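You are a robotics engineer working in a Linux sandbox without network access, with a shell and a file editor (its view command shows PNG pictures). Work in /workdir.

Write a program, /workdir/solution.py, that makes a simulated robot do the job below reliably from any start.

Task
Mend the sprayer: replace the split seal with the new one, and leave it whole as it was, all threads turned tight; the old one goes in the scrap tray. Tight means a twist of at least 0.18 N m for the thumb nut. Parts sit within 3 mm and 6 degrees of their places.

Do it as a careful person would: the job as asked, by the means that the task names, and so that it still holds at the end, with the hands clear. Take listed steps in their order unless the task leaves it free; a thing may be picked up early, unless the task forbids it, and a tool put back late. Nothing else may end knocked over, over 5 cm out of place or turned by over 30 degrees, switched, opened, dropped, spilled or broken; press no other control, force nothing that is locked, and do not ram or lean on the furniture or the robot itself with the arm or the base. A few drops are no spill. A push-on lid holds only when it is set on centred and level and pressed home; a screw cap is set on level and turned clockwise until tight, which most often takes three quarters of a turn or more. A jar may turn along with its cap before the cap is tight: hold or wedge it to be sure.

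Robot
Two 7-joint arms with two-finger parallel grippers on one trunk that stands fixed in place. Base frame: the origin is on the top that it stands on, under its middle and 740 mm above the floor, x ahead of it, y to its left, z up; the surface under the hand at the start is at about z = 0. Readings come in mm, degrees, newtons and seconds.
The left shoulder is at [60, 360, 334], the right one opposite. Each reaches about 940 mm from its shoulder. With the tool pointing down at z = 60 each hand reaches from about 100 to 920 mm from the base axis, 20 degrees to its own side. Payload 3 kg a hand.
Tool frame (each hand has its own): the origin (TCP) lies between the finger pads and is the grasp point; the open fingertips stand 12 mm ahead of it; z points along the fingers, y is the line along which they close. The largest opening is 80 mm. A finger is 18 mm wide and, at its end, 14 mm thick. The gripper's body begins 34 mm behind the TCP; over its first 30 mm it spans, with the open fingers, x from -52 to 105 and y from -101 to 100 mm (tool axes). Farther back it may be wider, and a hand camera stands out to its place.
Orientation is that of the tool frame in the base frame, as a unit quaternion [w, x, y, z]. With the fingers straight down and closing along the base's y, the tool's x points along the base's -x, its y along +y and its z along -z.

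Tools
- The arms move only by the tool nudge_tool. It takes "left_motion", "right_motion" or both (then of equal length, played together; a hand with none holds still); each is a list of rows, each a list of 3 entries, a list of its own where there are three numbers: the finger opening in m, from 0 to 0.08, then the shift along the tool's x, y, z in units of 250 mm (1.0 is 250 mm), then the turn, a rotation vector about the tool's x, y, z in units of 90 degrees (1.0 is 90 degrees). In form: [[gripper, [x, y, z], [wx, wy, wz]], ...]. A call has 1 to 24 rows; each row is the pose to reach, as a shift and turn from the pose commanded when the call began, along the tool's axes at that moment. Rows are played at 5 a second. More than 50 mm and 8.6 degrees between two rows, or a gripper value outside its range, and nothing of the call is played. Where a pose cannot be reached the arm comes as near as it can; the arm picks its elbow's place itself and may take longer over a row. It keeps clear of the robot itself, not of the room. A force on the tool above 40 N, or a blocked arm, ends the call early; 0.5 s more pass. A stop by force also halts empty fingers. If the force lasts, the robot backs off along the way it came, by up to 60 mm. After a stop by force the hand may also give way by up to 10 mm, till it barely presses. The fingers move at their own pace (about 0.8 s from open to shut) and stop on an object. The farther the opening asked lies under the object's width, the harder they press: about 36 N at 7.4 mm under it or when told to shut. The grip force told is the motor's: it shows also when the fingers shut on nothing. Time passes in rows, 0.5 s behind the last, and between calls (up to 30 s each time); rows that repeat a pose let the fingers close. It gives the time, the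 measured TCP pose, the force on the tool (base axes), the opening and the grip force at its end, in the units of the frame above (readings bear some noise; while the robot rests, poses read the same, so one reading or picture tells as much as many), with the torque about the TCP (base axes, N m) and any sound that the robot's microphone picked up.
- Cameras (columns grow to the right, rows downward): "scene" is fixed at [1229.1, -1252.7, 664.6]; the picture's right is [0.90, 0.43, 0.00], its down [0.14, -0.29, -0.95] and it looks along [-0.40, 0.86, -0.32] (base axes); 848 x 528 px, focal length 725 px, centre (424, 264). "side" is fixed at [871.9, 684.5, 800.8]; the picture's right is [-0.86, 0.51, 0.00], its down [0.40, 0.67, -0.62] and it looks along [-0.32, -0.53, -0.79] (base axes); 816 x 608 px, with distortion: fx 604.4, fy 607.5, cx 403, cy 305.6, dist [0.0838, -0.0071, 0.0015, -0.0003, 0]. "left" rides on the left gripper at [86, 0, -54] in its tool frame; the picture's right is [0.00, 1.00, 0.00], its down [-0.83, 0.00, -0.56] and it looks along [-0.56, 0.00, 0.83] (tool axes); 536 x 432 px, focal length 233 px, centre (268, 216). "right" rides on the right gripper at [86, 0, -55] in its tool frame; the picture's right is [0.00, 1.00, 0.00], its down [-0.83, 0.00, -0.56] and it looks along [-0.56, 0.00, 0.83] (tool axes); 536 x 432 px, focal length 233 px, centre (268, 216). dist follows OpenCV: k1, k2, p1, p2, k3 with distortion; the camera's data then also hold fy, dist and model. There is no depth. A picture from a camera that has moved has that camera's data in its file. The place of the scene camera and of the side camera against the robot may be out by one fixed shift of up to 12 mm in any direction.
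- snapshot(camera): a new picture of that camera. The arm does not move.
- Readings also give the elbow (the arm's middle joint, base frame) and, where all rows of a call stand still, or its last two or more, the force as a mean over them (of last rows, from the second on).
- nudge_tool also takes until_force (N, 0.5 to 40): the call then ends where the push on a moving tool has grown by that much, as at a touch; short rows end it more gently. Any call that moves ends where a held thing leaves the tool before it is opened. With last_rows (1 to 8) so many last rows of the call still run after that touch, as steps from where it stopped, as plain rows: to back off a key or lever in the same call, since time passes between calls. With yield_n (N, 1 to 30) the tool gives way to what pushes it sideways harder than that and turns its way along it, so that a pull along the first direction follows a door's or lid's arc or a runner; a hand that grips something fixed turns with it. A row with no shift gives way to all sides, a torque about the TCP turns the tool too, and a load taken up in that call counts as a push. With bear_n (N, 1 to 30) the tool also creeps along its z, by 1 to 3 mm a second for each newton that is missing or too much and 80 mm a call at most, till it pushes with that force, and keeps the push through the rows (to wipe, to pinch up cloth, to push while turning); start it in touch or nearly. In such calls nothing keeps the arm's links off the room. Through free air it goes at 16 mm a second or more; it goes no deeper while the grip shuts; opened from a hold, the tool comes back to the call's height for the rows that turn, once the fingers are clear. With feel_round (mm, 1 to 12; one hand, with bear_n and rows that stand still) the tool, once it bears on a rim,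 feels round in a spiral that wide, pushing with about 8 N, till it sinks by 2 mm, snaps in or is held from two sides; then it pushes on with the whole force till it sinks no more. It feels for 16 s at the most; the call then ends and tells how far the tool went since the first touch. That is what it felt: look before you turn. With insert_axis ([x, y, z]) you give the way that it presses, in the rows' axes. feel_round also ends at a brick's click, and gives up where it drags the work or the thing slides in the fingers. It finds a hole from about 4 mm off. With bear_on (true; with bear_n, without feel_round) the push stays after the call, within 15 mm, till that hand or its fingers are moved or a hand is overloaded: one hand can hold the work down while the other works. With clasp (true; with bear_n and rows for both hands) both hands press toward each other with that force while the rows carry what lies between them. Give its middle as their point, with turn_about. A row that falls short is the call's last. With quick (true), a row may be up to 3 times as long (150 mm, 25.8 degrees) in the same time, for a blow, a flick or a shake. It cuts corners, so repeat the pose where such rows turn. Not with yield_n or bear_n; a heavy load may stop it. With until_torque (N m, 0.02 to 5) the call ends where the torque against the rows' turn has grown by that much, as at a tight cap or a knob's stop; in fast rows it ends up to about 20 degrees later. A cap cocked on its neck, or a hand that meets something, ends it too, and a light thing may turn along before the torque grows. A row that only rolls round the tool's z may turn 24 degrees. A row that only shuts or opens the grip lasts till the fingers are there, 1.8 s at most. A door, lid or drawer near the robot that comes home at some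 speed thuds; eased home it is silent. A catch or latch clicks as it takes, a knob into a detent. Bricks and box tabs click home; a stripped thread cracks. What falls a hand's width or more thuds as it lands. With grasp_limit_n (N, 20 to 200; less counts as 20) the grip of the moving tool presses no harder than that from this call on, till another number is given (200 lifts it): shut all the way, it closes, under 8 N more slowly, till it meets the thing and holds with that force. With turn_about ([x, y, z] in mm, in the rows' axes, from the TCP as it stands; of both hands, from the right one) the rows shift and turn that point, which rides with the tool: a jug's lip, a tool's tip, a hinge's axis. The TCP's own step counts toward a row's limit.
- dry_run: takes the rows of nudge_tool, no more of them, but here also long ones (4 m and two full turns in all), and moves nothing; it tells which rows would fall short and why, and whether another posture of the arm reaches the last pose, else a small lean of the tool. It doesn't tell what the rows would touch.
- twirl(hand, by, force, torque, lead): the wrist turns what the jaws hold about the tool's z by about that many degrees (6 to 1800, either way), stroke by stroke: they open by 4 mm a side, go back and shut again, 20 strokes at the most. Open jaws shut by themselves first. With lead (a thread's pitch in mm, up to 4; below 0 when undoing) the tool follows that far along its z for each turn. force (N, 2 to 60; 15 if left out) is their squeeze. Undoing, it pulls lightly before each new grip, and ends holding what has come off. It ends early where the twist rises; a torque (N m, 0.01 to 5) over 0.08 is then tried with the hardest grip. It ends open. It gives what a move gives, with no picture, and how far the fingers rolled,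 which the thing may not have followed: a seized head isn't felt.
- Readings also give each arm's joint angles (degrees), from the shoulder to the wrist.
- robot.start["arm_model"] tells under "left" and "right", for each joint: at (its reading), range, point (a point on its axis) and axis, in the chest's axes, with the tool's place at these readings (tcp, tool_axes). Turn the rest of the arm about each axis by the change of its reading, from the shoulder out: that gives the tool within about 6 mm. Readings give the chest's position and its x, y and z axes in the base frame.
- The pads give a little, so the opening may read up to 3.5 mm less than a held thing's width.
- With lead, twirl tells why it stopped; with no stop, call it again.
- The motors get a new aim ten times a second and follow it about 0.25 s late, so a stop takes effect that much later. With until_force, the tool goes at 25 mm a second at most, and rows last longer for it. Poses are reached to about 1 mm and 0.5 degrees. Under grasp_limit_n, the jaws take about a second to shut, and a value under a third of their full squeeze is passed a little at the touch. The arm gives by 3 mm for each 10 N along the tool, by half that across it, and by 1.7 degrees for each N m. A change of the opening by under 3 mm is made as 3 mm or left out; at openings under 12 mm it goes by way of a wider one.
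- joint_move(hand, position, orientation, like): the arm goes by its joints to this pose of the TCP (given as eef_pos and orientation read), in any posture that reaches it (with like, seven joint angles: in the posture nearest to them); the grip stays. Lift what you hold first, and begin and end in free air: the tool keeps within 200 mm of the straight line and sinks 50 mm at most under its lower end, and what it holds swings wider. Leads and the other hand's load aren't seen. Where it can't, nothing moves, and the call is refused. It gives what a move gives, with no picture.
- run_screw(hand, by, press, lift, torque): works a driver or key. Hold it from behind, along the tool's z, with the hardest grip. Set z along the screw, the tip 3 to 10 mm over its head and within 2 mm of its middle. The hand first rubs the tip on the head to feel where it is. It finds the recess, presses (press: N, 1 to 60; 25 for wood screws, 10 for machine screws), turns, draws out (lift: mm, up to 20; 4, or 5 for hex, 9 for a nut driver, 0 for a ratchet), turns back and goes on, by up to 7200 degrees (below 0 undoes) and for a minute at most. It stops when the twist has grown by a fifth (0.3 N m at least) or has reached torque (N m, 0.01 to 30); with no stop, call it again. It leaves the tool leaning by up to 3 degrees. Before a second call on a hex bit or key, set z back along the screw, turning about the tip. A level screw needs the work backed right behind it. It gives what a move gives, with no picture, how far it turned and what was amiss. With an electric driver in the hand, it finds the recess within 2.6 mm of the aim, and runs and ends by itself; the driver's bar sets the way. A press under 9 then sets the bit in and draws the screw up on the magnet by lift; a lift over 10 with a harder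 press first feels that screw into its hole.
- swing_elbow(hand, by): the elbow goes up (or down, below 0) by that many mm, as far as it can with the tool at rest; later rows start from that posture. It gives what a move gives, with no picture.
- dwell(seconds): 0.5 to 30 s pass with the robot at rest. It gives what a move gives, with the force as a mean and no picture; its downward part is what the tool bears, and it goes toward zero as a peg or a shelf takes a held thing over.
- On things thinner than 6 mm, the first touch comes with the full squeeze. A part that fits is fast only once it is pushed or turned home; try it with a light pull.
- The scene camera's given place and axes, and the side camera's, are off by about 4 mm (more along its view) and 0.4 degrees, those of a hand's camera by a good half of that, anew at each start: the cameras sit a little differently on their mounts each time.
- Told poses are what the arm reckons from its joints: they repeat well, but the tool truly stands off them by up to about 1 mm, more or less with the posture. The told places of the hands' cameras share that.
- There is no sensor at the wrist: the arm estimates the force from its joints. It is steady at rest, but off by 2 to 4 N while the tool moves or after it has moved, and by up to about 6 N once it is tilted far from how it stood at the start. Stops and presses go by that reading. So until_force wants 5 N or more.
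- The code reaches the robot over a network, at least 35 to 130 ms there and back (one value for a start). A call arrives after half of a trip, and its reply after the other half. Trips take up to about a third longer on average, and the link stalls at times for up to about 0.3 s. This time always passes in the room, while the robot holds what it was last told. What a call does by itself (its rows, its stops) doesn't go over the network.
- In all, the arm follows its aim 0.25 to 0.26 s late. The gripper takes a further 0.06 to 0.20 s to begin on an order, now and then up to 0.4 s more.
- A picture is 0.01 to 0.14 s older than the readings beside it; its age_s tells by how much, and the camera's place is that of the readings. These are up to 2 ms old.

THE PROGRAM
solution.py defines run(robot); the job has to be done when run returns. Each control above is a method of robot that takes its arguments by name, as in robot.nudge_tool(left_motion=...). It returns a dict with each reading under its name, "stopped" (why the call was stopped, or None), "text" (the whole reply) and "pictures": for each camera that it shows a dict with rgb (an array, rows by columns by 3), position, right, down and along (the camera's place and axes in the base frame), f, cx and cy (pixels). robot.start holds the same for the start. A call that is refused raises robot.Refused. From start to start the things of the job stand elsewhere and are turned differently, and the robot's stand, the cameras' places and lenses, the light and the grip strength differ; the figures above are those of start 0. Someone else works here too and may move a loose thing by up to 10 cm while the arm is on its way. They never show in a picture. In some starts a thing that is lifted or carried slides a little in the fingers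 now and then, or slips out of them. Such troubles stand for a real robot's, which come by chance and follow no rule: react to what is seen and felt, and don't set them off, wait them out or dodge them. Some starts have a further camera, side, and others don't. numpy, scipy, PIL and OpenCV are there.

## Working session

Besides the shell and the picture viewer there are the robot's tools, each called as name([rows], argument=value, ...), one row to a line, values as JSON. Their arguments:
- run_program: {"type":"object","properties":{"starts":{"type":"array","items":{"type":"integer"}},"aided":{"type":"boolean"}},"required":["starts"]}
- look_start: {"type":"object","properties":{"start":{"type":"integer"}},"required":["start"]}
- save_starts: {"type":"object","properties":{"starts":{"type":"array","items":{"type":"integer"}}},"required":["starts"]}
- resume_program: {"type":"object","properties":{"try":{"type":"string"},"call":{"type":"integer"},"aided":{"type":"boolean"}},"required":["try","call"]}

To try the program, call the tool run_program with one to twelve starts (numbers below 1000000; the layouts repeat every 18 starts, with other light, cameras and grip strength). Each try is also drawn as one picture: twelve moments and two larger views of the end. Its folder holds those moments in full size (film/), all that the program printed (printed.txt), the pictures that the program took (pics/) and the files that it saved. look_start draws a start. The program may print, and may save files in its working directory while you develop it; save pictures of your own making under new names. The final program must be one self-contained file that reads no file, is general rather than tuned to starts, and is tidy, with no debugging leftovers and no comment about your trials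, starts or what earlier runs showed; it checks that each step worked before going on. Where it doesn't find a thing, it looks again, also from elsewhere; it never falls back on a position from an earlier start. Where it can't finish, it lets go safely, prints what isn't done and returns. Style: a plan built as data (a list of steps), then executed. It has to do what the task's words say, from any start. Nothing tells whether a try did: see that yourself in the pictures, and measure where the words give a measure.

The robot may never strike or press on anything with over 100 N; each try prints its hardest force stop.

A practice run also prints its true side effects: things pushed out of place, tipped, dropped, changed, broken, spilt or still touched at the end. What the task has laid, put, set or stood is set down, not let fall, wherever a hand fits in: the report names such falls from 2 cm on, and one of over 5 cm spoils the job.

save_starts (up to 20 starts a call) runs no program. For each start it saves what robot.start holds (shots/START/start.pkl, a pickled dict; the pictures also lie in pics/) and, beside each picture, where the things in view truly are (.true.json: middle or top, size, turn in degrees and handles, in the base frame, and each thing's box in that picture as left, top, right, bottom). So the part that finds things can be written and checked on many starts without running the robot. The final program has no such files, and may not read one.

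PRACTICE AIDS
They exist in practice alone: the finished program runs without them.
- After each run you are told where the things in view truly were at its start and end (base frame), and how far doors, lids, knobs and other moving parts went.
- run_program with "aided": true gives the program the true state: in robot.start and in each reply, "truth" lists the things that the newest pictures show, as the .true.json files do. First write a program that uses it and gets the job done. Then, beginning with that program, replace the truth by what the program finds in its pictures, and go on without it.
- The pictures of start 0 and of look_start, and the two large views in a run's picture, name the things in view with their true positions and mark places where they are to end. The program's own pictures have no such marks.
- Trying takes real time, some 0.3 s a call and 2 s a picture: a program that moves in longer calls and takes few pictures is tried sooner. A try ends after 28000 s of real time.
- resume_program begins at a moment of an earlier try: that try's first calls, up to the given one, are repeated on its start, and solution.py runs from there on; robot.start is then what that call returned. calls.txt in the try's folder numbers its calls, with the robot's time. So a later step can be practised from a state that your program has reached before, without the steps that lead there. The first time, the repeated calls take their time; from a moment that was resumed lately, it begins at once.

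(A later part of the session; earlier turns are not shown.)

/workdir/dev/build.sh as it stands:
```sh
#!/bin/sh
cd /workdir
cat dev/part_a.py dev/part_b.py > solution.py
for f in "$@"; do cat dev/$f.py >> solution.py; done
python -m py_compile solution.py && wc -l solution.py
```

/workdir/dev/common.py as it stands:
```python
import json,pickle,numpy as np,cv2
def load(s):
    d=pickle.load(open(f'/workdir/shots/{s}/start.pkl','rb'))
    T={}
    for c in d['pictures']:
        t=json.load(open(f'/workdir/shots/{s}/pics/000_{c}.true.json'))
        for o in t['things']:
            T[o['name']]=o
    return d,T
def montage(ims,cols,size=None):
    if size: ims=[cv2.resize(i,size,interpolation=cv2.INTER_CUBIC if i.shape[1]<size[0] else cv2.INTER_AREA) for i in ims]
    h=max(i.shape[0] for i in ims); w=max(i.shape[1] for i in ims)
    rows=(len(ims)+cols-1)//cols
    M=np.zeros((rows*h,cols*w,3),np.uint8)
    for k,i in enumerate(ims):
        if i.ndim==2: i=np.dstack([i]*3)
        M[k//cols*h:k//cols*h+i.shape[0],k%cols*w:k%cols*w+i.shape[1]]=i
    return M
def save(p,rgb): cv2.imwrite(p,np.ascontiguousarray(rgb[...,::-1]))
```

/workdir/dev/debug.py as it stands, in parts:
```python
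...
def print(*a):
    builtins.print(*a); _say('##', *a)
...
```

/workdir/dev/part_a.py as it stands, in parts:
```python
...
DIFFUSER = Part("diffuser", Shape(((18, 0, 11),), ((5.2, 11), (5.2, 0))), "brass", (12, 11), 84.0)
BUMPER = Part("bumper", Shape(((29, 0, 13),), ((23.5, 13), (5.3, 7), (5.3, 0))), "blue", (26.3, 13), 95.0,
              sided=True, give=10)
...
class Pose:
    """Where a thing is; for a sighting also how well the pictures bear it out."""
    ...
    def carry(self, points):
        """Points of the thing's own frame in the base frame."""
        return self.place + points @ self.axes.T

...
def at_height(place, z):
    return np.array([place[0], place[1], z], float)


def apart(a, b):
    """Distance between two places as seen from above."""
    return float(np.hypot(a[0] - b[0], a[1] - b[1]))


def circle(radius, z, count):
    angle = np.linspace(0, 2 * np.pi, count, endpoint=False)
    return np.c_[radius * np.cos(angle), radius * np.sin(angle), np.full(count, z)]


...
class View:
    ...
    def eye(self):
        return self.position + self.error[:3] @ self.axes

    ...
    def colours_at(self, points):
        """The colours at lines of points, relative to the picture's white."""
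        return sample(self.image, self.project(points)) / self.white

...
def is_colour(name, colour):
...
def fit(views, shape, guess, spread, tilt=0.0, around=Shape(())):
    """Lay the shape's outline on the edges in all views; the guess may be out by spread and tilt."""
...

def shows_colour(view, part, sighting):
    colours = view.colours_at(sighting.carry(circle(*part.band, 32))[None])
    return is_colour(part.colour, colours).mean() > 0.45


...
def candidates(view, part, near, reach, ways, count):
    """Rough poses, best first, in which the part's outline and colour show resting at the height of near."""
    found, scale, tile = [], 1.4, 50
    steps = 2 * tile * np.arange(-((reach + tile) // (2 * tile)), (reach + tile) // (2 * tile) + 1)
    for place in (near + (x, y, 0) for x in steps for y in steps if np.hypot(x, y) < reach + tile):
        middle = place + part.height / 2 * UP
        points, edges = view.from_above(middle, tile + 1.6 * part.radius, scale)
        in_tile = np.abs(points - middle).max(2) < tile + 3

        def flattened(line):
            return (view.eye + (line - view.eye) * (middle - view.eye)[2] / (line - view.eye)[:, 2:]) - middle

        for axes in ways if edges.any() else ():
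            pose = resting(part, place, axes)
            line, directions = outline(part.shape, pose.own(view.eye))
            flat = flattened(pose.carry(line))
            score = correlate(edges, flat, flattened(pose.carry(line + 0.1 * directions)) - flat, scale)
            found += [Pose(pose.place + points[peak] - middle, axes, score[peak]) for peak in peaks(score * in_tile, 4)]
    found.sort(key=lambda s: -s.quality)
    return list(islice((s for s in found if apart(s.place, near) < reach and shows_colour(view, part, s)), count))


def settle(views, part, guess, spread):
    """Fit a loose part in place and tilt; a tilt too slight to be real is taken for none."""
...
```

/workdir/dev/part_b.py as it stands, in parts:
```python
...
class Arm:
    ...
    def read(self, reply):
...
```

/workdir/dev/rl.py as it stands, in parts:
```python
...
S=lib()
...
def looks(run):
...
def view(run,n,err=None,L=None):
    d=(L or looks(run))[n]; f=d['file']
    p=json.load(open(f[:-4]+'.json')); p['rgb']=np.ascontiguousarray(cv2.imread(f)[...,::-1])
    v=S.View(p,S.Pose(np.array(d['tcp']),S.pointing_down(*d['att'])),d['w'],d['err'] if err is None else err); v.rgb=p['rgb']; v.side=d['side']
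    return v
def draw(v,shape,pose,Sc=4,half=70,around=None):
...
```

View /workdir/out/a.png

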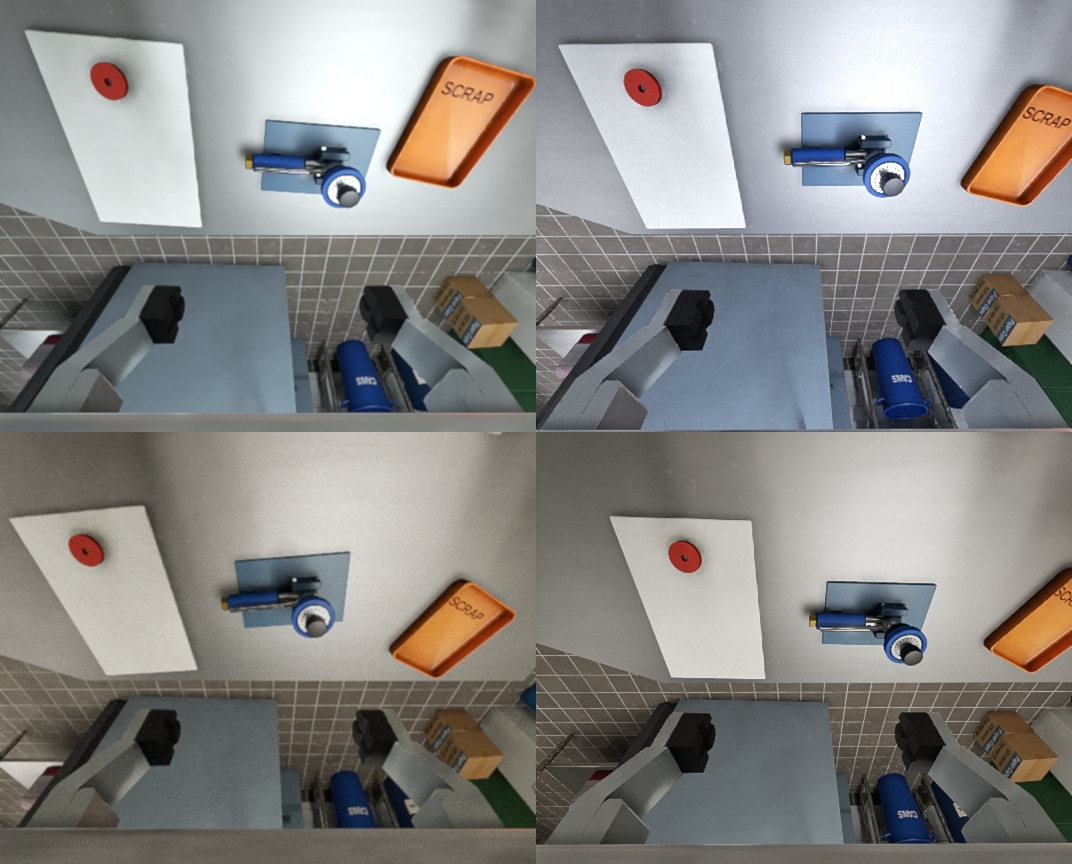

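```bash
cd /workdir/dev && cat > t12.py <<'E'
from rl import *
import re
sc=S.shows_colour
for k in (24,28,29,18):
    run=f'016_start{k}'; L=looks(run); v=view(run,1,None,L)
    S.shows_colour=lambda *a: True
    c=S.candidates(v,S.BUMPER,S.at_height(v.eye+[140,0,0],95),330,[np.eye(3)],4)
    for s in c:
        col=v.colours_at(s.carry(S.circle(*S.BUMPER.band,32))[None])
        print(k,s.place,round(float(s.quality),2),S.is_colour('blue',col).mean())
E
python t12.py
```

```text
24 [532.4  82.5  95. ] 0.87 0.34375
24 [ 398.8 -176.9   95. ] 0.66 0.0
24 [ 398.8 -173.5   95. ] 0.6 0.0
24 [753.4 186.7  95. ] 0.34 0.0
28 [516.9  89.5  95. ] 0.87 0.15625
28 [ 404.3 -183.9   95. ] 0.64 0.0
28 [ 401.5 -173.5   95. ] 0.46 0.0
28 [ 628.1 -144.1   95. ] 0.32 0.0
29 [530.1  41.   95. ] 0.81 0.3125
29 [ 434.3 -221.2   95. ] 0.58 0.0
29 [476.9  13.8  95. ] 0.38 0.09375
29 [476.3  12.4  95. ] 0.37 0.09375
18 [576.5 129.6  95. ] 0.83 0.21875
18 [572.9 127.4  95. ] 0.81 0.5625
18 [572.9 126.8  95. ] 0.8 0.59375
18 [576.5 128.8  95. ] 0.79 0.28125
```

```bash
cd /workdir/dev && python - <<'E'
s=open('part_a.py').read()
s=s.replace('''def shows_colour(view, part, sighting):
    colours = view.colours_at(sighting.carry(circle(*part.band, 32))[None])
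    return is_colour(part.colour, colours).mean() > 0.45
''','''def shows_colour(view, part, sighting, slack=0.0):
    """Whether the part's colour shows where it should, give or take the slack."""
    radius, z = part.band
    circles = np.array([circle(r, z, 32) for r in np.linspace(radius - slack, radius + slack, 5)])
    return is_colour(part.colour, view.colours_at(sighting.carry(circles))).any(0).mean() > 0.45
''')
s=s.replace('''    return list(islice((s for s in found if apart(s.place, near) < reach and shows_colour(view, part, s)), count))''','''    return list(islice((s for s in found if apart(s.place, near) < reach and shows_colour(view, part, s, 3)), count))''')
open('part_a.py','w').write(s)
E
python t11.py | tail -13 | cut -c1-200; ./build.sh debug
```

```text
[429.94 109.35  15.66] tilt 180 q 0.85 e 89 2.0
18 [0.83, 0.81, 0.8, 0.79] [572.44 126.04   0.  ] tilt 0 q 0.83 e 167 1.1 | left None
19 [0.84] [528.92 -12.93   0.  ] tilt 0 q 0.82 e 144 1.0 | right [ 430.47 -336.01   11.89] tilt 0 q 0.95 e 60
20 [0.81] [513.71  -5.72   0.  ] tilt 0 q 0.79 e 133 1.0 | right [ 449.88 -338.38   11.07] tilt 0 q 0.95 e 60
21 [0.78, 0.25] [ 538.75 -103.18    0.  ] tilt 0 q 0.73 e 115 1.0 | right [ 444.63 -431.05   10.3 ] tilt 14 q 0.94 e 68
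22 [0.87] [541.18  88.54   0.  ] tilt 0 q 0.79 e 136 1.0 | right [ 418.91 -226.43   10.6 ] tilt 0 q 0.95 e 71
23 [0.79] [561.76 147.94   0.  ] tilt 0 q 0.83 e 168 1.1 | left None
24 [0.87] [530.84  81.36   0.  ] tilt 0 q 0.79 e 136 1.0 | right [ 409.26 -235.67    7.85] tilt 0 q 0.94 e 68
25 [0.83] [541.7   41.14   0.  ] tilt 0 q 0.81 e 143 1.0 | right [ 424.69 -273.12   11.08] tilt 0 q 0.95 e 70
26 [0.8, 0.47] [585.23  41.53   0.  ] tilt 0 q 0.81 e 153 1.2 | right [ 463.74 -272.74    9.09] tilt 0 q 0.94 e 70
27 [0.86, 0.36, 0.22] [484.8  144.15   0.  ] tilt 0 q 0.80 e 139 1.0 | left None
28 [0.87] [513.6   87.08   0.  ] tilt 0 q 0.80 e 138 1.0 | right [ 419.46 -236.68   10.25] tilt 0 q 0.94 e 70
29 [0.81] [529.31  40.75   0.  ] tilt 0 q 0.78 e 129 1.0 | right [ 463.13 -289.16    9.06] tilt 0 q 0.94 e 59
1250 solution.py
```

run_program(starts=[30,31])

```text
start 30: the program ran to its end; ended at 495 s after 266 calls; force stops 0; side effects: spray diffuser is still touched; picture: runs/018_start30/film.png
truly, at the start (base frame, mm): spray valve middle [527.0, -48.0, 63.0], turned 86.0 degrees; new seal middle [413.0, -331.0, 21.0], turned 86.0 degrees; brass diffuser middle [530.0, -14.0, 89.0], turned 86.0 degrees; rubber bumper middle [530.0, -14.0, 101.0], turned 86.0 degrees; spray face middle [530.0, -14.0, 110.0], turned 86.0 degrees; thumb nut middle [530.0, -14.0, 126.0], turned 86.0 degrees; split seal middle [530.0, -14.0, 80.0], turned 86.0 degrees; spray scrap top [570.0, 331.0, 4.0], turned 108.0 degrees; scrap tray middle [570.0, 331.0, 14.0], turned 108.0 degrees; white parts board middle [513.0, -338.0, 8.0], turned 86.0 degrees
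truly, at the end (base frame, mm): spray valve middle [527.0, -48.0, 63.0], turned 86.0 degrees; new seal middle [530.0, -14.0, 80.0], turned 71.0 degrees; brass diffuser middle [523.0, 152.0, 28.0], turned 1.0 degrees; rubber bumper middle [583.0, -392.0, 15.0], turned 86.0 degrees; spray face middle [493.0, -386.0, 17.0], turned 86.0 degrees; thumb nut middle [499.0, -291.0, 16.0], turned -106.0 degrees; split seal middle [571.0, 330.0, 9.0], turned 86.0 degrees; spray scrap top [570.0, 331.0, 4.0], turned 108.0 degrees; scrap tray middle [570.0, 331.0, 14.0], turned 108.0 degrees; sprayer leaflet middle [228.0, 48.0, 133.0], turned 89.0 degrees
put on the diffuser: there is no room for the diffuser where it was to lie
put on the diffuser: there is no room for the diffuser where it was to lie
put on the diffuser: there is no room for the diffuser where it was to lie
put on the diffuser: there is no room for the diffuser where it was to lie
put on the diffuser: there is no room for the diffuser where it was to lie
put on the diffuser: the right hand did not get where it was sent
put on the diffuser: the right hand did not get where it was sent
put on the diffuser: the right hand did not get where it was sent
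take the hands away: the right hand did not get where it was sent
take the hands away: the right hand did not get where it was sent
take the hands away: the right hand did not get where it was sent
take the hands away: the right hand did not get where it was sent
take the hands away: the right hand did not get where it was sent
take the hands away: the right hand did not get where it was sent
take the hands away: the right hand did not get where it was sent
take the hands away: the right hand did not get where it was sent
Not done: put on the diffuser; put on the bumper; put on the spray face; screw the thumb nut tight.

start 31: the program ran to its end; ended at 2047 s after 741 calls; force stops 0; side effects: none; picture: runs/018_start31/film.png
truly, at the start (base frame, mm): spray valve middle [556.0, 43.0, 63.0], turned 79.0 degrees; new seal middle [405.0, -223.0, 21.0], turned 79.0 degrees; brass diffuser middle [562.0, 75.0, 89.0], turned 79.0 degrees; rubber bumper middle [562.0, 75.0, 101.0], turned 79.0 degrees; spray face middle [562.0, 75.0, 110.0], turned 79.0 degrees; thumb nut middle [562.0, 75.0, 126.0], turned 79.0 degrees; split seal middle [562.0, 75.0, 80.0], turned 79.0 degrees; spray scrap top [581.0, 335.0, 4.0], turned 97.0 degrees; white parts board middle [503.0, -243.0, 8.0], turned 79.0 degrees; scrap tray middle [581.0, 335.0, 14.0], turned 97.0 degrees; sprayer leaflet middle [161.0, 16.0, 133.0], turned 90.0 degrees
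truly, at the end (base frame, mm): spray valve middle [556.0, 43.0, 63.0], turned 79.0 degrees; new seal middle [562.0, 76.0, 80.0], turned 119.0 degrees; brass diffuser middle [587.0, -212.0, 14.0], turned 78.0 degrees; rubber bumper middle [568.0, -306.0, 15.0], turned 79.0 degrees; spray face middle [480.0, -287.0, 17.0], turned 65.0 degrees; thumb nut middle [500.0, -193.0, 16.0], turned -105.0 degrees; split seal middle [580.0, 334.0, 9.0], turned 73.0 degrees; spray scrap top [581.0, 335.0, 4.0], turned 97.0 degrees; scrap tray middle [581.0, 335.0, 14.0], turned 97.0 degrees; white parts board middle [503.0, -243.0, 8.0], turned 79.0 degrees
take off the spray face: the spray face slipped out of the fingers
take off the spray face: the right hand did not get where it was sent
put on the diffuser: the diffuser is not to be seen
put on the diffuser: the diffuser is not to be seen
put on the diffuser: the diffuser is not to be seen
put on the diffuser: the diffuser is not to be seen
put on the diffuser: the diffuser is not to be seen
put on the diffuser: the diffuser is not to be seen
put on the diffuser: the diffuser is not to be seen
put on the diffuser: the diffuser is not to be seen
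Not done: put on the diffuser; put on the bumper; put on the spray face; screw the thumb nut tight.
```

```bash
cd /workdir/runs && awk '/===== put on the diffuser/{f=1} f' 018_start30/log.txt | head -60 | cut -c1-190
```

```text
===== put on the diffuser
 392.1 r nudge aim [ 614.  -291.5  165. ] [0 0 0] err [-0.2  0.3  0.2] w 63.0/0.1 F [ 1.1 -1.1 -1.3] q [-3 10 10]  
      look 53 right tcp [613.8, -291.2, 165.2] att [-0.23, 0.11, 0.0] w 63.0 err [-1.037, -2.015, 1.787, 0.043, 0.032, 0.286]
      spot_part diffuser near [ 589.  -291.5    4. ] askew False: [ 590.5 -295.2    8. ] tilt 10 q 0.96 e 51 (0.2s)
 393.6 r nudge aim [ 645.5 -345.2  165. ] [0 0 0] err [ 0.4 -0.4  0.2] w 63.0/0.0 F [ 0.3 -1.1 -2.4] q [-9 11  5]  
      look 54 right tcp [645.9, -345.6, 165.2] att [-0.23, 0.11, 0.0] w 63.0 err [-1.037, -2.015, 1.787, 0.043, 0.032, 0.286]
      make_out diffuser: None axis None (1.6s)
      spot_part diffuser near [ 589.  -291.5    4. ] askew True: [ 587.4 -293.8   12.5] tilt 9 q 0.94 e 61 (6.8s)
 403.0 r nudge aim [ 642.4 -343.8  165. ] [0 0 0] err [-0.2 -0.3  0.2] w 63.0/0.0 F [ 0.6 -1.7 -0.7] q [-9 11  5]  
      look 55 right tcp [642.2, -344.1, 165.2] att [-0.23, 0.11, 0.11] w 63.0 err [-1.037, -2.015, 1.787, 0.043, 0.032, 0.286]
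      make_out diffuser: [ 589.  -291.6   15. ] tilt 56 q 0.57 e 42 axis [-0.1 -0.8  0.6] (1.5s)
      grasps [(85, 0, 2), (85, -15, 1), (85, 15, 0)] (0.4s)
      can_reach (array([ 588.7, -296.2,   22.1]), np.int64(85), 0) True (0.0s)
 408.1 r nudge aim [ 588.7 -296.2  165. ] [85  0  0] err [-0.7  0.1 -0.6] w 54.1/0.1 F [ 0.4 -1.4 -0.7] q [-18  24 -72]  
 409.5 r nudge aim [ 588.7 -296.2   84.1] [85  0  0] err [-0.3  0.4  0. ] w 54.1/0.1 F [ 0.5 -1.7 -0.3] q [-14  19 -66]  
 411.4 r nudge aim [ 588.7 -296.2   54.1] [85  0  0] err [ 0.1 -0.  -0.2] w 54.1/0.0 F [ 0.8 -2.9 -1.5] q [-13  17 -64]  
      look 56 right tcp [588.8, -296.2, 53.9] att [85.22, -0.17, 0.16] w 54.1 err [-1.037, -2.015, 1.787, 0.043, 0.032, 0.286]
      fit confirm n1 r18 [ 589.2 -290.7   11.3] -> [ 589.6 -290.7   11.3] tilt 43 q 0.61 e 16
 412.4 r nudge aim [ 589.1 -294.4   41.3] [85  0  0] err [0.5 0.7 0.2] w 54.1/0.0 F [ 1.3 -1.7 -1. ] q [-11  16 -63]  
 414.5 r nudge aim [ 589.1 -294.4   19.3] [85  0  0] err [0.2 0.  1.8] w 53.8/0.0 F [ 0.2 -2.8 -0.5] q [-10  15 -62]  row 7: the force on the tool changed by as much as was asked
      look 57 right tcp [589.3, -294.4, 21.1] att [85.22, -0.17, 0.16] w 53.8 err [-1.037, -2.015, 1.787, 0.043, 0.032, 0.286]
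      fit confirm n1 r18 [ 589.2 -290.7   11.3] -> [ 589.1 -289.8   11.3] tilt 43 q 0.44 e 5
 415.8 r nudge aim [ 589.3 -294.4   21.1] [85  0  0] err [ 0.1 -0.1  0.1] w 34.0/30.8 F [ 1.  -2.7 -2.3] q [-10  15 -62]  
 417.0 r nudge aim [ 589.3 -294.4   56.1] [85  0  0] err [-0.3  0.3 -0.5] w 34.0/30.6 F [ 1.6 -0.5 -4.1] q [-12  17 -64]  
      look 58 right tcp [589.0, -294.1, 55.6] att [85.38, 0.17, -0.32] w 34.0 err [-1.037, -2.015, 1.787, 0.043, 0.032, 0.286]
      fit check_load n1 r18 [ 589.3 -289.5   45.7] -> [ 589.7 -289.4   45.7] tilt 43 q 0.51 e 9
      fit check_load n1 r18 [ 589.7 -289.4   45.7] -> [ 589.6 -289.1   45. ] tilt 43 q 0.50 e 9
      fit check_load n1 r18 [ 589.6 -289.1   45. ] -> [ 589.8 -288.4   45. ] tilt 45 q 0.50 e 8
      check_load [-4.7 -0.4  9.9] tilt 137 q 0.51 e 0 square False (0.1s)
 418.5 r nudge aim [ 589.2 -294.3  165. ] [85  0  0] err [0.2 0.3 0.2] w 34.0/29.8 F [ 1.5 -3.2 -3.6] q [-18  25 -71]  
 421.7 r nudge aim [ 590.7 -295.3  165. ] [0 0 0] err [-0.1 -0.1  0.1] w 34.0/30.6 F [ 1.  -3.6 -2.3] q [-7 13  9]  
 423.7 r nudge aim [ 590.7 -295.4  165. ] [ 0 45  0] err [-0.1 -0.4  0.2] w 34.0/30.9 F [ 3.  -4.  -1.8] q [-4 12  8]  
 424.8 r nudge aim [ 594.2 -294.9   53.9] [ 0 45  0] err [ 0.5 -0.  -0.3] w 34.0/30.8 F [ 3.2 -3.1  0. ] q [-3 11  8]  
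      look 59 right tcp [594.7, -294.9, 53.6] att [0.37, 44.92, -0.15] w 34.0 err [-1.037, -2.015, 1.787, 0.043, 0.032, 0.286]
      fit check_load n1 r18 [ 591.1 -295.3   43.3] -> [ 590.5 -294.4   43.3] tilt 2 q 0.45 e 5
      fit check_load n1 r18 [ 590.5 -294.4   43.3] -> [ 590.5 -294.3   43.5] tilt 2 q 0.44 e 4
      fit check_load n1 r18 [ 590.5 -294.3   43.5] -> [ 590.7 -294.8   43.2] tilt 3 q 0.43 e 3
      check_load [-4.3  0.5 10.3] tilt 137 q 0.45 e 0 square False (0.0s)
 427.0 r nudge aim [ 594.8 -295.8   25.9] [ 0 45  0] err [ 0.2 -1.1  3.7] w 34.0/30.5 F [ 3.1 -0.5  0.5] q [-4 12  8]  row 6: the force on the tool changed by as much as was asked
## put on the diffuser: there is no room for the diffuser where it was to lie
 428.4 r nudge aim [ 616.2 -296.8   50.8] [ 0 45  0] err [-0.4  1.9  0.1] w 34.0/31.0 F [ 1.2 -3.3 -1.5] q [-3 12  9]  
 429.6 r nudge aim [ 616.1 -296.1  165. ] [ 0 45  0] err [-0.4  0.4 -0.4] w 34.0/30.5 F [ 3.  -4.3 -1.5] q [-4 12  9]  
 431.8 r nudge aim [ 600. -520.  165.] [0 0 0] err [0.4 0.3 0.7] w 34.0/30.8 F [ 0.2 -0.9 -0.8] q [-22   6 -14]  
 433.8 r nudge aim [ 600.1 -519.9  165.2] [ 0 45  0] err [-0.1  0.4  0.8] w 34.0/31.1 F [ 2.8 -1.3 -2.1] q [-15   3  -9]  
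 434.9 r nudge aim [ 604.  -520.5   46. ] [ 0 45  0] err [1.2 0.8 0.2] w 34.0/30.2 F [ 3.  -2.2 -1.4] q [-15   3  -8]  
      look 60 right tcp [605.2, -519.7, 46.2] att [0.0, 45.03, 0.0] w 34.0 err [-1.037, -2.015, 1.787, 0.043, 0.032, 0.286]
      fit check_load n1 r18 [ 601.  -519.2   35.9] -> [ 600.7 -519.    35.9] tilt 2 q 0.42 e 3
      fit check_load n1 r18 [ 600.7 -519.    35.9] -> [ 600.8 -519.4   35.8] tilt 2 q 0.44 e 4
      fit check_load n1 r18 [ 600.8 -519.4   35.8] -> [ 601.1 -519.6   35.5] tilt 1 q 0.41 e 2
      check_load [-4.2  0.7 10.5] tilt 137 q 0.42 e 0 square False (0.0s)
 437.1 r nudge aim [ 604.3 -520.7   17.9] [ 0 45  0] err [0.4 0.3 4.1] w 34.0/30.5 F [ 4.  -1.1 -0.4] q [-15   3  -7]  row 6: the force on the tool changed by as much as was asked
## put on the diffuser: there is no room for the diffuser where it was to lie
 438.4 r nudge aim [ 625.9 -520.4   43.2] [ 0 45  0] err [-0.6  0.2 -0.2] w 34.0/30.4 F [ 2.9 -4.9 -0.6] q [-14   3  -8]  
 439.8 r nudge aim [ 625.7 -520.3  165. ] [ 0 45  0] err [-0.4 -0.4  0. ] w 34.0/30.4 F [ 3.5 -3.5 -1.8] q [-14   3 -10]  
 441.8 r nudge aim [ 520. -520.  165.] [0 0 0] err [-0.8 -0.3 -0.3] w 34.0/30.3 F [ 1.6 -4.4 -2.5] q [-24   5 -18]  
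 443.8 r nudge aim [ 519.7 -520.1  164.9] [ 0 45  0] err [-0.4  0.2 -0.1] w 34.0/30.9 F [ 2.5 -3.7 -2.3] q [-17   3  -9]  
 444.9 r nudge aim [ 524.3 -520.6   45.9] [ 0 45  0] err [ 0.8 -0.7  0.2] w 34.0/30.6 F [ 3.6 -4.  -1.4] q [-19   4  -7]  
      look 61 right tcp [525.1, -521.3, 46.1] att [0.25, 44.77, 0.02] w 34.0 err [-1.037, -2.015, 1.787, 0.043, 0.032, 0.286]
      fit check_load n1 r18 [ 520.7 -520.7   35.7] -> [ 520.8 -520.5   35.7] tilt 2 q 0.46 e 5
      fit check_load n1 r18 [ 520.8 -520.5   35.7] -> [ 520.8 -520.5   35. ] tilt 2 q 0.44 e 4
```

```bash
cd /workdir/runs && awk '/===== put on the diffuser/{f=1} f' 018_start31/log.txt | head -22 | cut -c1-190; echo; grep -n -B12 -A14 'face slipped' 018_start31/log.txt | cut -c1-190
```

```text
===== put on the diffuser
 397.7 r nudge aim [ 612.8 -208.8  165. ] [0 0 0] err [-0.2 -0.2 -0.1] w 62.7/0.0 F [-0.1  1.5  1.2] q [-15  31  26]  
      look 58 right tcp [612.6, -209.0, 164.9] att [0.0, 0.11, 0.0] w 62.7 err [0.969, 0.343, -0.415, -0.101, -0.095, 0.12]
      spot_part diffuser near [ 587.8 -208.8    4. ] askew False: [ 588.9 -212.7    8.3] tilt 11 q 0.94 e 47 (0.2s)
 399.2 r nudge aim [ 643.9 -262.7  165. ] [0 0 0] err [-0.2 -0.1  0.6] w 62.7/0.1 F [0.6 2.1 0.4] q [-18  28  20]  
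      look 59 right tcp [643.7, -262.8, 165.6] att [0.0, 0.11, 0.0] w 62.7 err [0.969, 0.343, -0.415, -0.101, -0.095, 0.12]
      make_out diffuser: None axis None (1.6s)
      spot_part diffuser near [ 587.8 -208.8    4. ] askew True: [ 585.9 -211.4   12.7] tilt 9 q 0.93 e 60 (6.7s)
 408.6 r nudge aim [ 640.9 -261.4  165. ] [0 0 0] err [ 0.1 -0.3  0.3] w 62.7/0.1 F [ 1.3  1.  -0.7] q [-18  28  20]  
      look 60 right tcp [641.0, -261.7, 165.3] att [0.0, 0.0, 0.0] w 62.7 err [0.969, 0.343, -0.415, -0.101, -0.095, 0.12]
      make_out diffuser: None axis None (1.5s)
 411.7 r nudge aim [ 702.8 -208.8  165. ] [0 0 0] err [-0.   0.9  0.6] w 62.7/0.0 F [-0.5 -0.8  0.2] q [-10  26  24]  
      look 61 right tcp [702.8, -207.9, 165.6] att [0.11, 0.11, -0.0] w 62.7 err [0.969, 0.343, -0.415, -0.101, -0.095, 0.12]
      spot_part diffuser near [ 677.8 -208.8    4. ] askew False: [ 587.7 -212.4    4.8] tilt 0 q 0.57 e 15 (0.2s)
 413.4 r nudge aim [ 612.7 -212.4  165. ] [0 0 0] err [-0.1 -0.2 -0.5] w 62.7/0.1 F [ 2.2  0.6 -1.2] q [-14  29  25]  
      look 62 right tcp [612.6, -212.6, 164.5] att [0.0, -0.23, 0.0] w 62.7 err [0.969, 0.343, -0.415, -0.101, -0.095, 0.12]
 414.8 r nudge aim [ 642.7 -262.4  165. ] [0 0 0] err [-0.4  0.2 -0.5] w 62.7/0.1 F [0.  2.  0.5] q [-18  29  20]  
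      look 63 right tcp [642.3, -262.2, 164.5] att [0.0, -0.11, 0.0] w 62.7 err [0.969, 0.343, -0.415, -0.101, -0.095, 0.12]
      make_out diffuser: None axis None (1.5s)
      spot_part diffuser near [ 677.8 -208.8    4. ] askew True: [ 594.  -215.3   11.7] tilt 23 q 0.62 e 26 (6.9s)
 424.5 r nudge aim [ 619.  -215.3  165. ] [0 0 0] err [-0.2 -0.4 -0.2] w 62.7/0.1 F [ 0.9 -1.   1. ] q [-15  30  25]  
      look 64 right tcp [618.8, -215.7, 164.8] att [0.0, -0.23, 0.11] w 62.7 err [0.969, 0.343, -0.415, -0.101, -0.095, 0.12]

124- 211.6 r nudge aim [588.4  75.2 165. ] [0 0 0] err [ 0.   0.2 -0.5] w 44.5/0.1 F [ 0.5 -0.4  1.4] q [33  7 42]  
125-      look 24 right tcp [588.4, 75.4, 164.5] att [0.0, 0.23, 0.0] w 44.5 err [0.969, 0.343, -0.415, -0.101, -0.095, 0.12]
126-      fit find_stem n1 r4.2 [563.4  75.2   0. ] -> [563.1  75.    0. ] tilt 0 q 0.80 e 151
127-      fit find_stem n1 r4.2 [563.1  75.    0. ] -> [563.  75.   0.] tilt 0 q 0.55 e 10
128- 213.0 r nudge aim [563.  75. 165.] [0 0 0] err [0.2 0.  0. ] w 37.2/0.1 F [ 2.6  0.3 -0.9] q [34  7 44]  
129- 214.0 r nudge aim [563.  75. 144.] [0 0 0] err [ 0.9 -0.4 -0.2] w 37.2/0.2 F [0.6 1.1 1. ] q [33  7 44]  
130- 216.0 r nudge aim [563.  75. 122.] [0 0 0] err [ 0.4  0.1 -0.2] w 37.2/0.0 F [ 0.2 -0.7  1.9] q [34  7 44]  
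131-      look 25 right tcp [563.4, 75.1, 121.8] att [-0.11, 0.23, -0.11] w 37.2 err [0.969, 0.343, -0.415, -0.101, -0.095, 0.12]
132-      fit confirm n1 r21 [563.  75. 102.] -> [564.2  75.1 102. ] tilt 0 q 0.64 e 36
133- 217.4 r nudge aim [563.2  75.  121.9] [0 0 0] err [ 0.2  0.1 -0. ] w 17.9/35.2 F [ 0.8 -0.5  1.9] q [34  7 44]  
134- 219.0 r nudge aim [563.4  75.1 151.2] [0 0 0] err [-0.8 -0.2  0. ] w 17.9/34.6 F [ 1.   0.6 -2.8] q [34  7 44]  
135- 219.8 r nudge aim [563.1  75.1 165. ] [0 0 0] err [ 0.  -0.6  0.2] w 18.6/0.0 F [ 0.8  0.  -0.1] q [33  7 44]  
136:## take off the spray face: the spray face slipped out of the fingers
137- 220.6 r nudge aim [623.  75. 165.] [0 0 0] err [-51.9   0.1  -0.1] w 0.0/24.1 F [ 0.6  1.4 -0.3] q [33  7 43]  row 1: the held thing left the tool; the commanded pose is n
138-## take off the spray face: the right hand did not get where it was sent
139- 221.8 r nudge aim [623.  75. 165.] [0 0 0] err [-0.2  0.3  0.2] w 0.0/24.1 F [0.6 0.4 0.7] q [32  6 40]  
140-      look 26 right tcp [622.8, 75.3, 165.2] att [0.0, 0.11, -0.11] w 0.0 err [0.969, 0.343, -0.415, -0.101, -0.095, 0.12]
141- 223.1 r nudge aim [573.  75. 165.] [0 0 0] err [-0.  -0.4  0.1] w 0.0/24.0 F [ 1.7  0.2 -0.5] q [33  7 43]  
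142-      look 27 right tcp [573.0, 74.6, 165.1] att [-0.11, 0.0, -0.23] w 0.0 err [0.969, 0.343, -0.415, -0.101, -0.095, 0.12]
143-      seen_on_stem spray face: [563.   75.5 102.4] tilt 0 q 0.89 e 160 (0.1s)
144- 224.5 r nudge aim [623.  75. 165.] [0 0 0] err [-0.2 -0.4 -0.2] w 0.0/24.0 F [-0.5  1.2 -0.7] q [32  6 40]  
145-      look 28 right tcp [622.8, 74.6, 164.8] att [0.0, 0.11, -0.11] w 0.0 err [0.969, 0.343, -0.415, -0.101, -0.095, 0.12]
146- 226.0 r nudge aim [573.  75. 165.] [0 0 0] err [ 0.1  0.2 -0.4] w 0.0/24.0 F [ 0.5  0.9 -0.1] q [34  7 43]  
147-      look 29 right tcp [573.1, 75.2, 164.6] att [-0.11, -0.34, 0.23] w 0.0 err [0.969, 0.343, -0.415, -0.101, -0.095, 0.12]
148-      seen_on_stem spray face: [563.3  75.6 101.3] tilt 0 q 0.88 e 159 (0.2s)
149- 227.7 r nudge aim [563.3  75.6 165. ] [0 0 0] err [ 0.  -0.1  0. ] w 36.9/0.0 F [0.7 1.7 0.1] q [34  7 44]  
150- 228.7 r nudge aim [563.3  75.6 143.3] [0 0 0] err [-0.5  0.3  0.2] w 36.9/0.0 F [ 1.2 -0.3  0.9] q [34  7 44]  
```

```bash
cd /workdir/dev && cat > t12.py <<'E'
from rl import *
def P(s): return None if s is None else f"{s.place} tilt {s.tilt:.0f} q {s.quality:.2f} e {s.evidence:.0f}"
ims=[]
for run,ns,true in (('018_start30',(53,54,56),(589,-291.5,8)),('018_start31',(58,59,61),(587.5,-212,8))):
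    L=looks(run)
    vs=[view(run,n,None,L) for n in ns]
    for v in vs:
        s=S.fit([v],S.DIFFUSER.shape,S.Pose(np.array(true,float)),(3,3,0))
        col=v.colours_at(s.carry(S.circle(*S.DIFFUSER.band,32))[None])
        print(P(s),S.is_colour('brass',col).mean(),np.median(col[0],axis=0),v.white)
        ims.append(draw(v,S.DIFFUSER.shape,s,5,38))
    print(P(S.settle(vs[:2],S.DIFFUSER,s,(3,3,5))))
save('/workdir/out/a.png',montage(ims,3))
E
python t12.py
```

```text
[ 589.73 -295.08    8.  ] tilt 0 q 0.96 e 62 1.0 [0.66 0.53 0.23] [195.45 201.88 200.07]
[ 590.17 -295.05    8.  ] tilt 0 q 0.87 e 52 0.3125 [1.11 1.1  0.83] [185.27 191.32 189.06]
[ 589.62 -293.82    8.  ] tilt 0 q 0.94 e 61 1.0 [1.47 1.24 0.63] [120.75 125.47 119.28]
[ 590.36 -295.28    6.78] tilt 0 q 0.92 e 116
[ 588.11 -212.7     8.  ] tilt 0 q 0.94 e 60 1.0 [0.65 0.51 0.22] [242.02 232.94 226.51]
[ 588.61 -212.75    8.  ] tilt 0 q 0.84 e 49 0.21875 [1.07 1.08 0.88] [228.81 220.41 214.33]
[ 588.41 -212.38    8.  ] tilt 0 q 0.59 e 18 0.53125 [0.67 0.52 0.23] [221.96 213.36 207.53]
[ 588.81 -212.8     6.45] tilt 0 q 0.90 e 112
```

View /workdir/out/a.png

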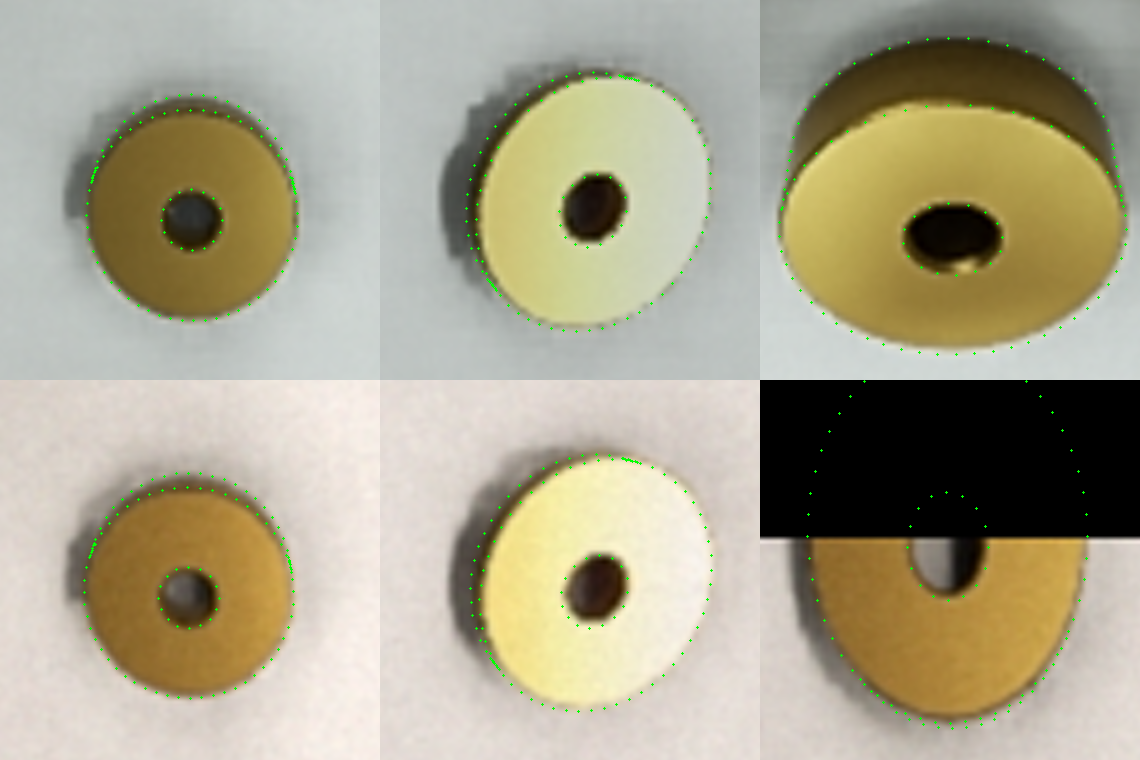

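```bash
cd /workdir/runs && awk '/===== put on the diffuser/{f=1} f' 018_start30/log.txt | grep -v 'fit \|look ' | tail -42 | head -26 | cut -c1-220; grep -h 'check_load \[' 018_start3[01]/log.txt | cut -c1-100 | head -50
```

```text
## put on the diffuser: there is no room for the diffuser where it was to lie
 458.5 r nudge aim [ 465.8 -521.1   43. ] [ 0 45  0] err [-0.5  0.3  0.4] w 34.0/31.0 F [ 2.1 -3.4 -2.6] q [-21   5  -6]  
 460.7 r nudge aim [ 465.6 -521.   165. ] [ 0 45  0] err [-0.3 -0.8 -0.5] w 34.0/30.2 F [ 2.  -2.2 -2. ] q [-21   5  -9]  
 464.7 r nudge aim [440. 120. 165.] [0 0 0] err [2.7 0.4 1.2] w 34.0/30.9 F [ 0.8 -4.3 -2.3] q [25 27 62]  
 466.7 r nudge aim [440.9 120.1 165.4] [ 0 45  0] err [ 1.4 -0.2  1.1] w 34.0/30.6 F [ 3.4 -3.2 -3.1] q [17 34 46]  
 468.1 r nudge aim [444.  119.6  44.2] [ 0 45  0] err [ 1.6 -0.3  0.6] w 34.0/31.0 F [ 1.8 -2.  -0.2] q [19 31 43]  
      check_load [-3.   1.2  9.1] tilt 137 q 0.39 e 0 square False (0.1s)
 470.2 r nudge aim [444.1 118.8  16.2] [ 0 45  0] err [1.4 0.5 5.6] w 34.0/30.6 F [ 3.6 -1.4  0.2] q [20 30 43]  row 6: the force on the tool changed by as much as was asked
## put on the diffuser: there is no room for the diffuser where it was to lie
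 471.6 r nudge aim [466.7 119.2  43. ] [ 0 45  0] err [ 0.1 -1.1  0.5] w 34.0/30.9 F [ 3.2 -3.1 -1.4] q [20 30 42]  
 473.0 r nudge aim [466.7 118.8 165. ] [ 0 45  0] err [-0.5 -1.  -0.5] w 34.0/30.6 F [ 3.8 -1.8 -2.4] q [18 32 46]  
 475.0 r nudge aim [520. 160. 165.] [0 0 0] err [-0.2 -0.2  0.7] w 34.0/30.6 F [ 0.  -4.1 -1.7] q [30 22 58]  
 477.2 r nudge aim [519.9 159.9 165.2] [ 0 45  0] err [-0.8 -1.  -0.3] w 34.0/30.4 F [ 3.4 -1.9  0.7] q [32 30 48]  
 478.1 r nudge aim [524.2 158.8  43.7] [ 0 45  0] err [ -4.7  -0.9 101.1] w 34.0/30.8 F [ 3.3 -3.7 -0.8] q [33 29 47]  
## put on the diffuser: the right hand did not get where it was sent
 479.1 r nudge aim [540.7 157.9 166. ] [ 0 45  0] err [-21.6  -0.9 -20.5] w 34.0/30.6 F [ 1.4 -1.7 -1.5] q [33 29 48]  
## put on the diffuser: the right hand did not get where it was sent
 480.1 r nudge aim [540.3 157.  166.7] [ 0 45  0] err [-20.7   0.  -20.6] w 34.0/30.9 F [ 4.8 -2.2 -3.3] q [31 29 47]  
## put on the diffuser: the right hand did not get where it was sent
===== take the hands away
 481.4 r nudge aim [519.6 157.  165. ] [ 0 45  0] err [-1.7 -1.7  0.1] w 34.0/30.6 F [ 5.1 -4.1 -1.2] q [30 32 48]  
 483.4 r nudge aim [520. 160. 165.] [0 0 0] err [0.5 0.8 0.2] w 34.0/30.2 F [ 3.1  0.3 -2.4] q [28 24 59]  
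 485.4 r nudge aim [520.2 160.3 165.1] [ 0 45  0] err [ 0.2 -0.1  0.2] w 34.0/30.5 F [ 4.1 -2.8 -1.3] q [32 31 48]  
 487.1 r nudge aim [523.6 158.8  44.2] [ 0 40  0] err [ 3.6 -0.4 -0. ] w 34.0/31.1 F [ 2.5 -4.6 -1. ] q [31 28 44]  
      check_load [-3.4  0.3  8.8] tilt 137 q 0.48 e 0 square False (0.0s)
 488.9 r nudge aim [523.6 159.6  17.4] [ 0 40  0] err [ 1.5 -2.3  8.6] w 34.0/31.1 F [ 2.6 -4.  -0.4] q [33 27 43]  
      check_load [-2.5 -0.  13.9] tilt 180 q 0.68 e 0 square True (0.0s)
      check_load [-0.4  0.8 19.9] tilt 180 q 0.83 e 0 square True (0.1s)
      check_load [-0.   0.1 13.8] tilt 180 q 0.74 e 0 square True (0.1s)
      check_load [-0.6  0.2 13.3] tilt 180 q 0.88 e 0 square True (0.1s)
      check_load [-1.1 -0.7 17.3] tilt 180 q 0.68 e 0 square True (0.1s)
      check_load [-1.3  0.3 13.8] tilt 180 q 0.77 e 0 square True (0.1s)
      check_load [ 0.9  0.3 12. ] tilt 179 q 0.78 e 0 square True (0.0s)
      check_load [-4.7 -0.4  9.9] tilt 137 q 0.51 e 0 square False (0.1s)
      check_load [-4.3  0.5 10.3] tilt 137 q 0.45 e 0 square False (0.0s)
      check_load [-4.2  0.7 10.5] tilt 137 q 0.42 e 0 square False (0.0s)
      check_load [-4.2  0.8 10.4] tilt 137 q 0.46 e 0 square False (0.0s)
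      check_load [-3.1  0.4  9. ] tilt 137 q 0.51 e 0 square False (0.1s)
      check_load [-3.   1.2  9.1] tilt 137 q 0.39 e 0 square False (0.1s)
      check_load [-3.4  0.3  8.8] tilt 137 q 0.48 e 0 square False (0.0s)
      check_load [-0.6  0.1 13.9] tilt 180 q 0.65 e 0 square True (0.1s)
      check_load [-0.3 -0.3 20. ] tilt 180 q 0.82 e 0 square True (0.1s)
      check_load [-1.2 -0.2 14.3] tilt 180 q 0.74 e 0 square True (0.1s)
      check_load [-1.1 -0.3 14. ] tilt 180 q 0.86 e 0 square True (0.1s)
      check_load [-1.5 -1.  17. ] tilt 180 q 0.68 e 0 square True (0.1s)
      check_load [-1.7  0.2 14. ] tilt 180 q 0.89 e 0 square True (0.1s)
      check_load [-1.5  0.1 14. ] tilt 178 q 0.78 e 0 square True (0.1s)
```

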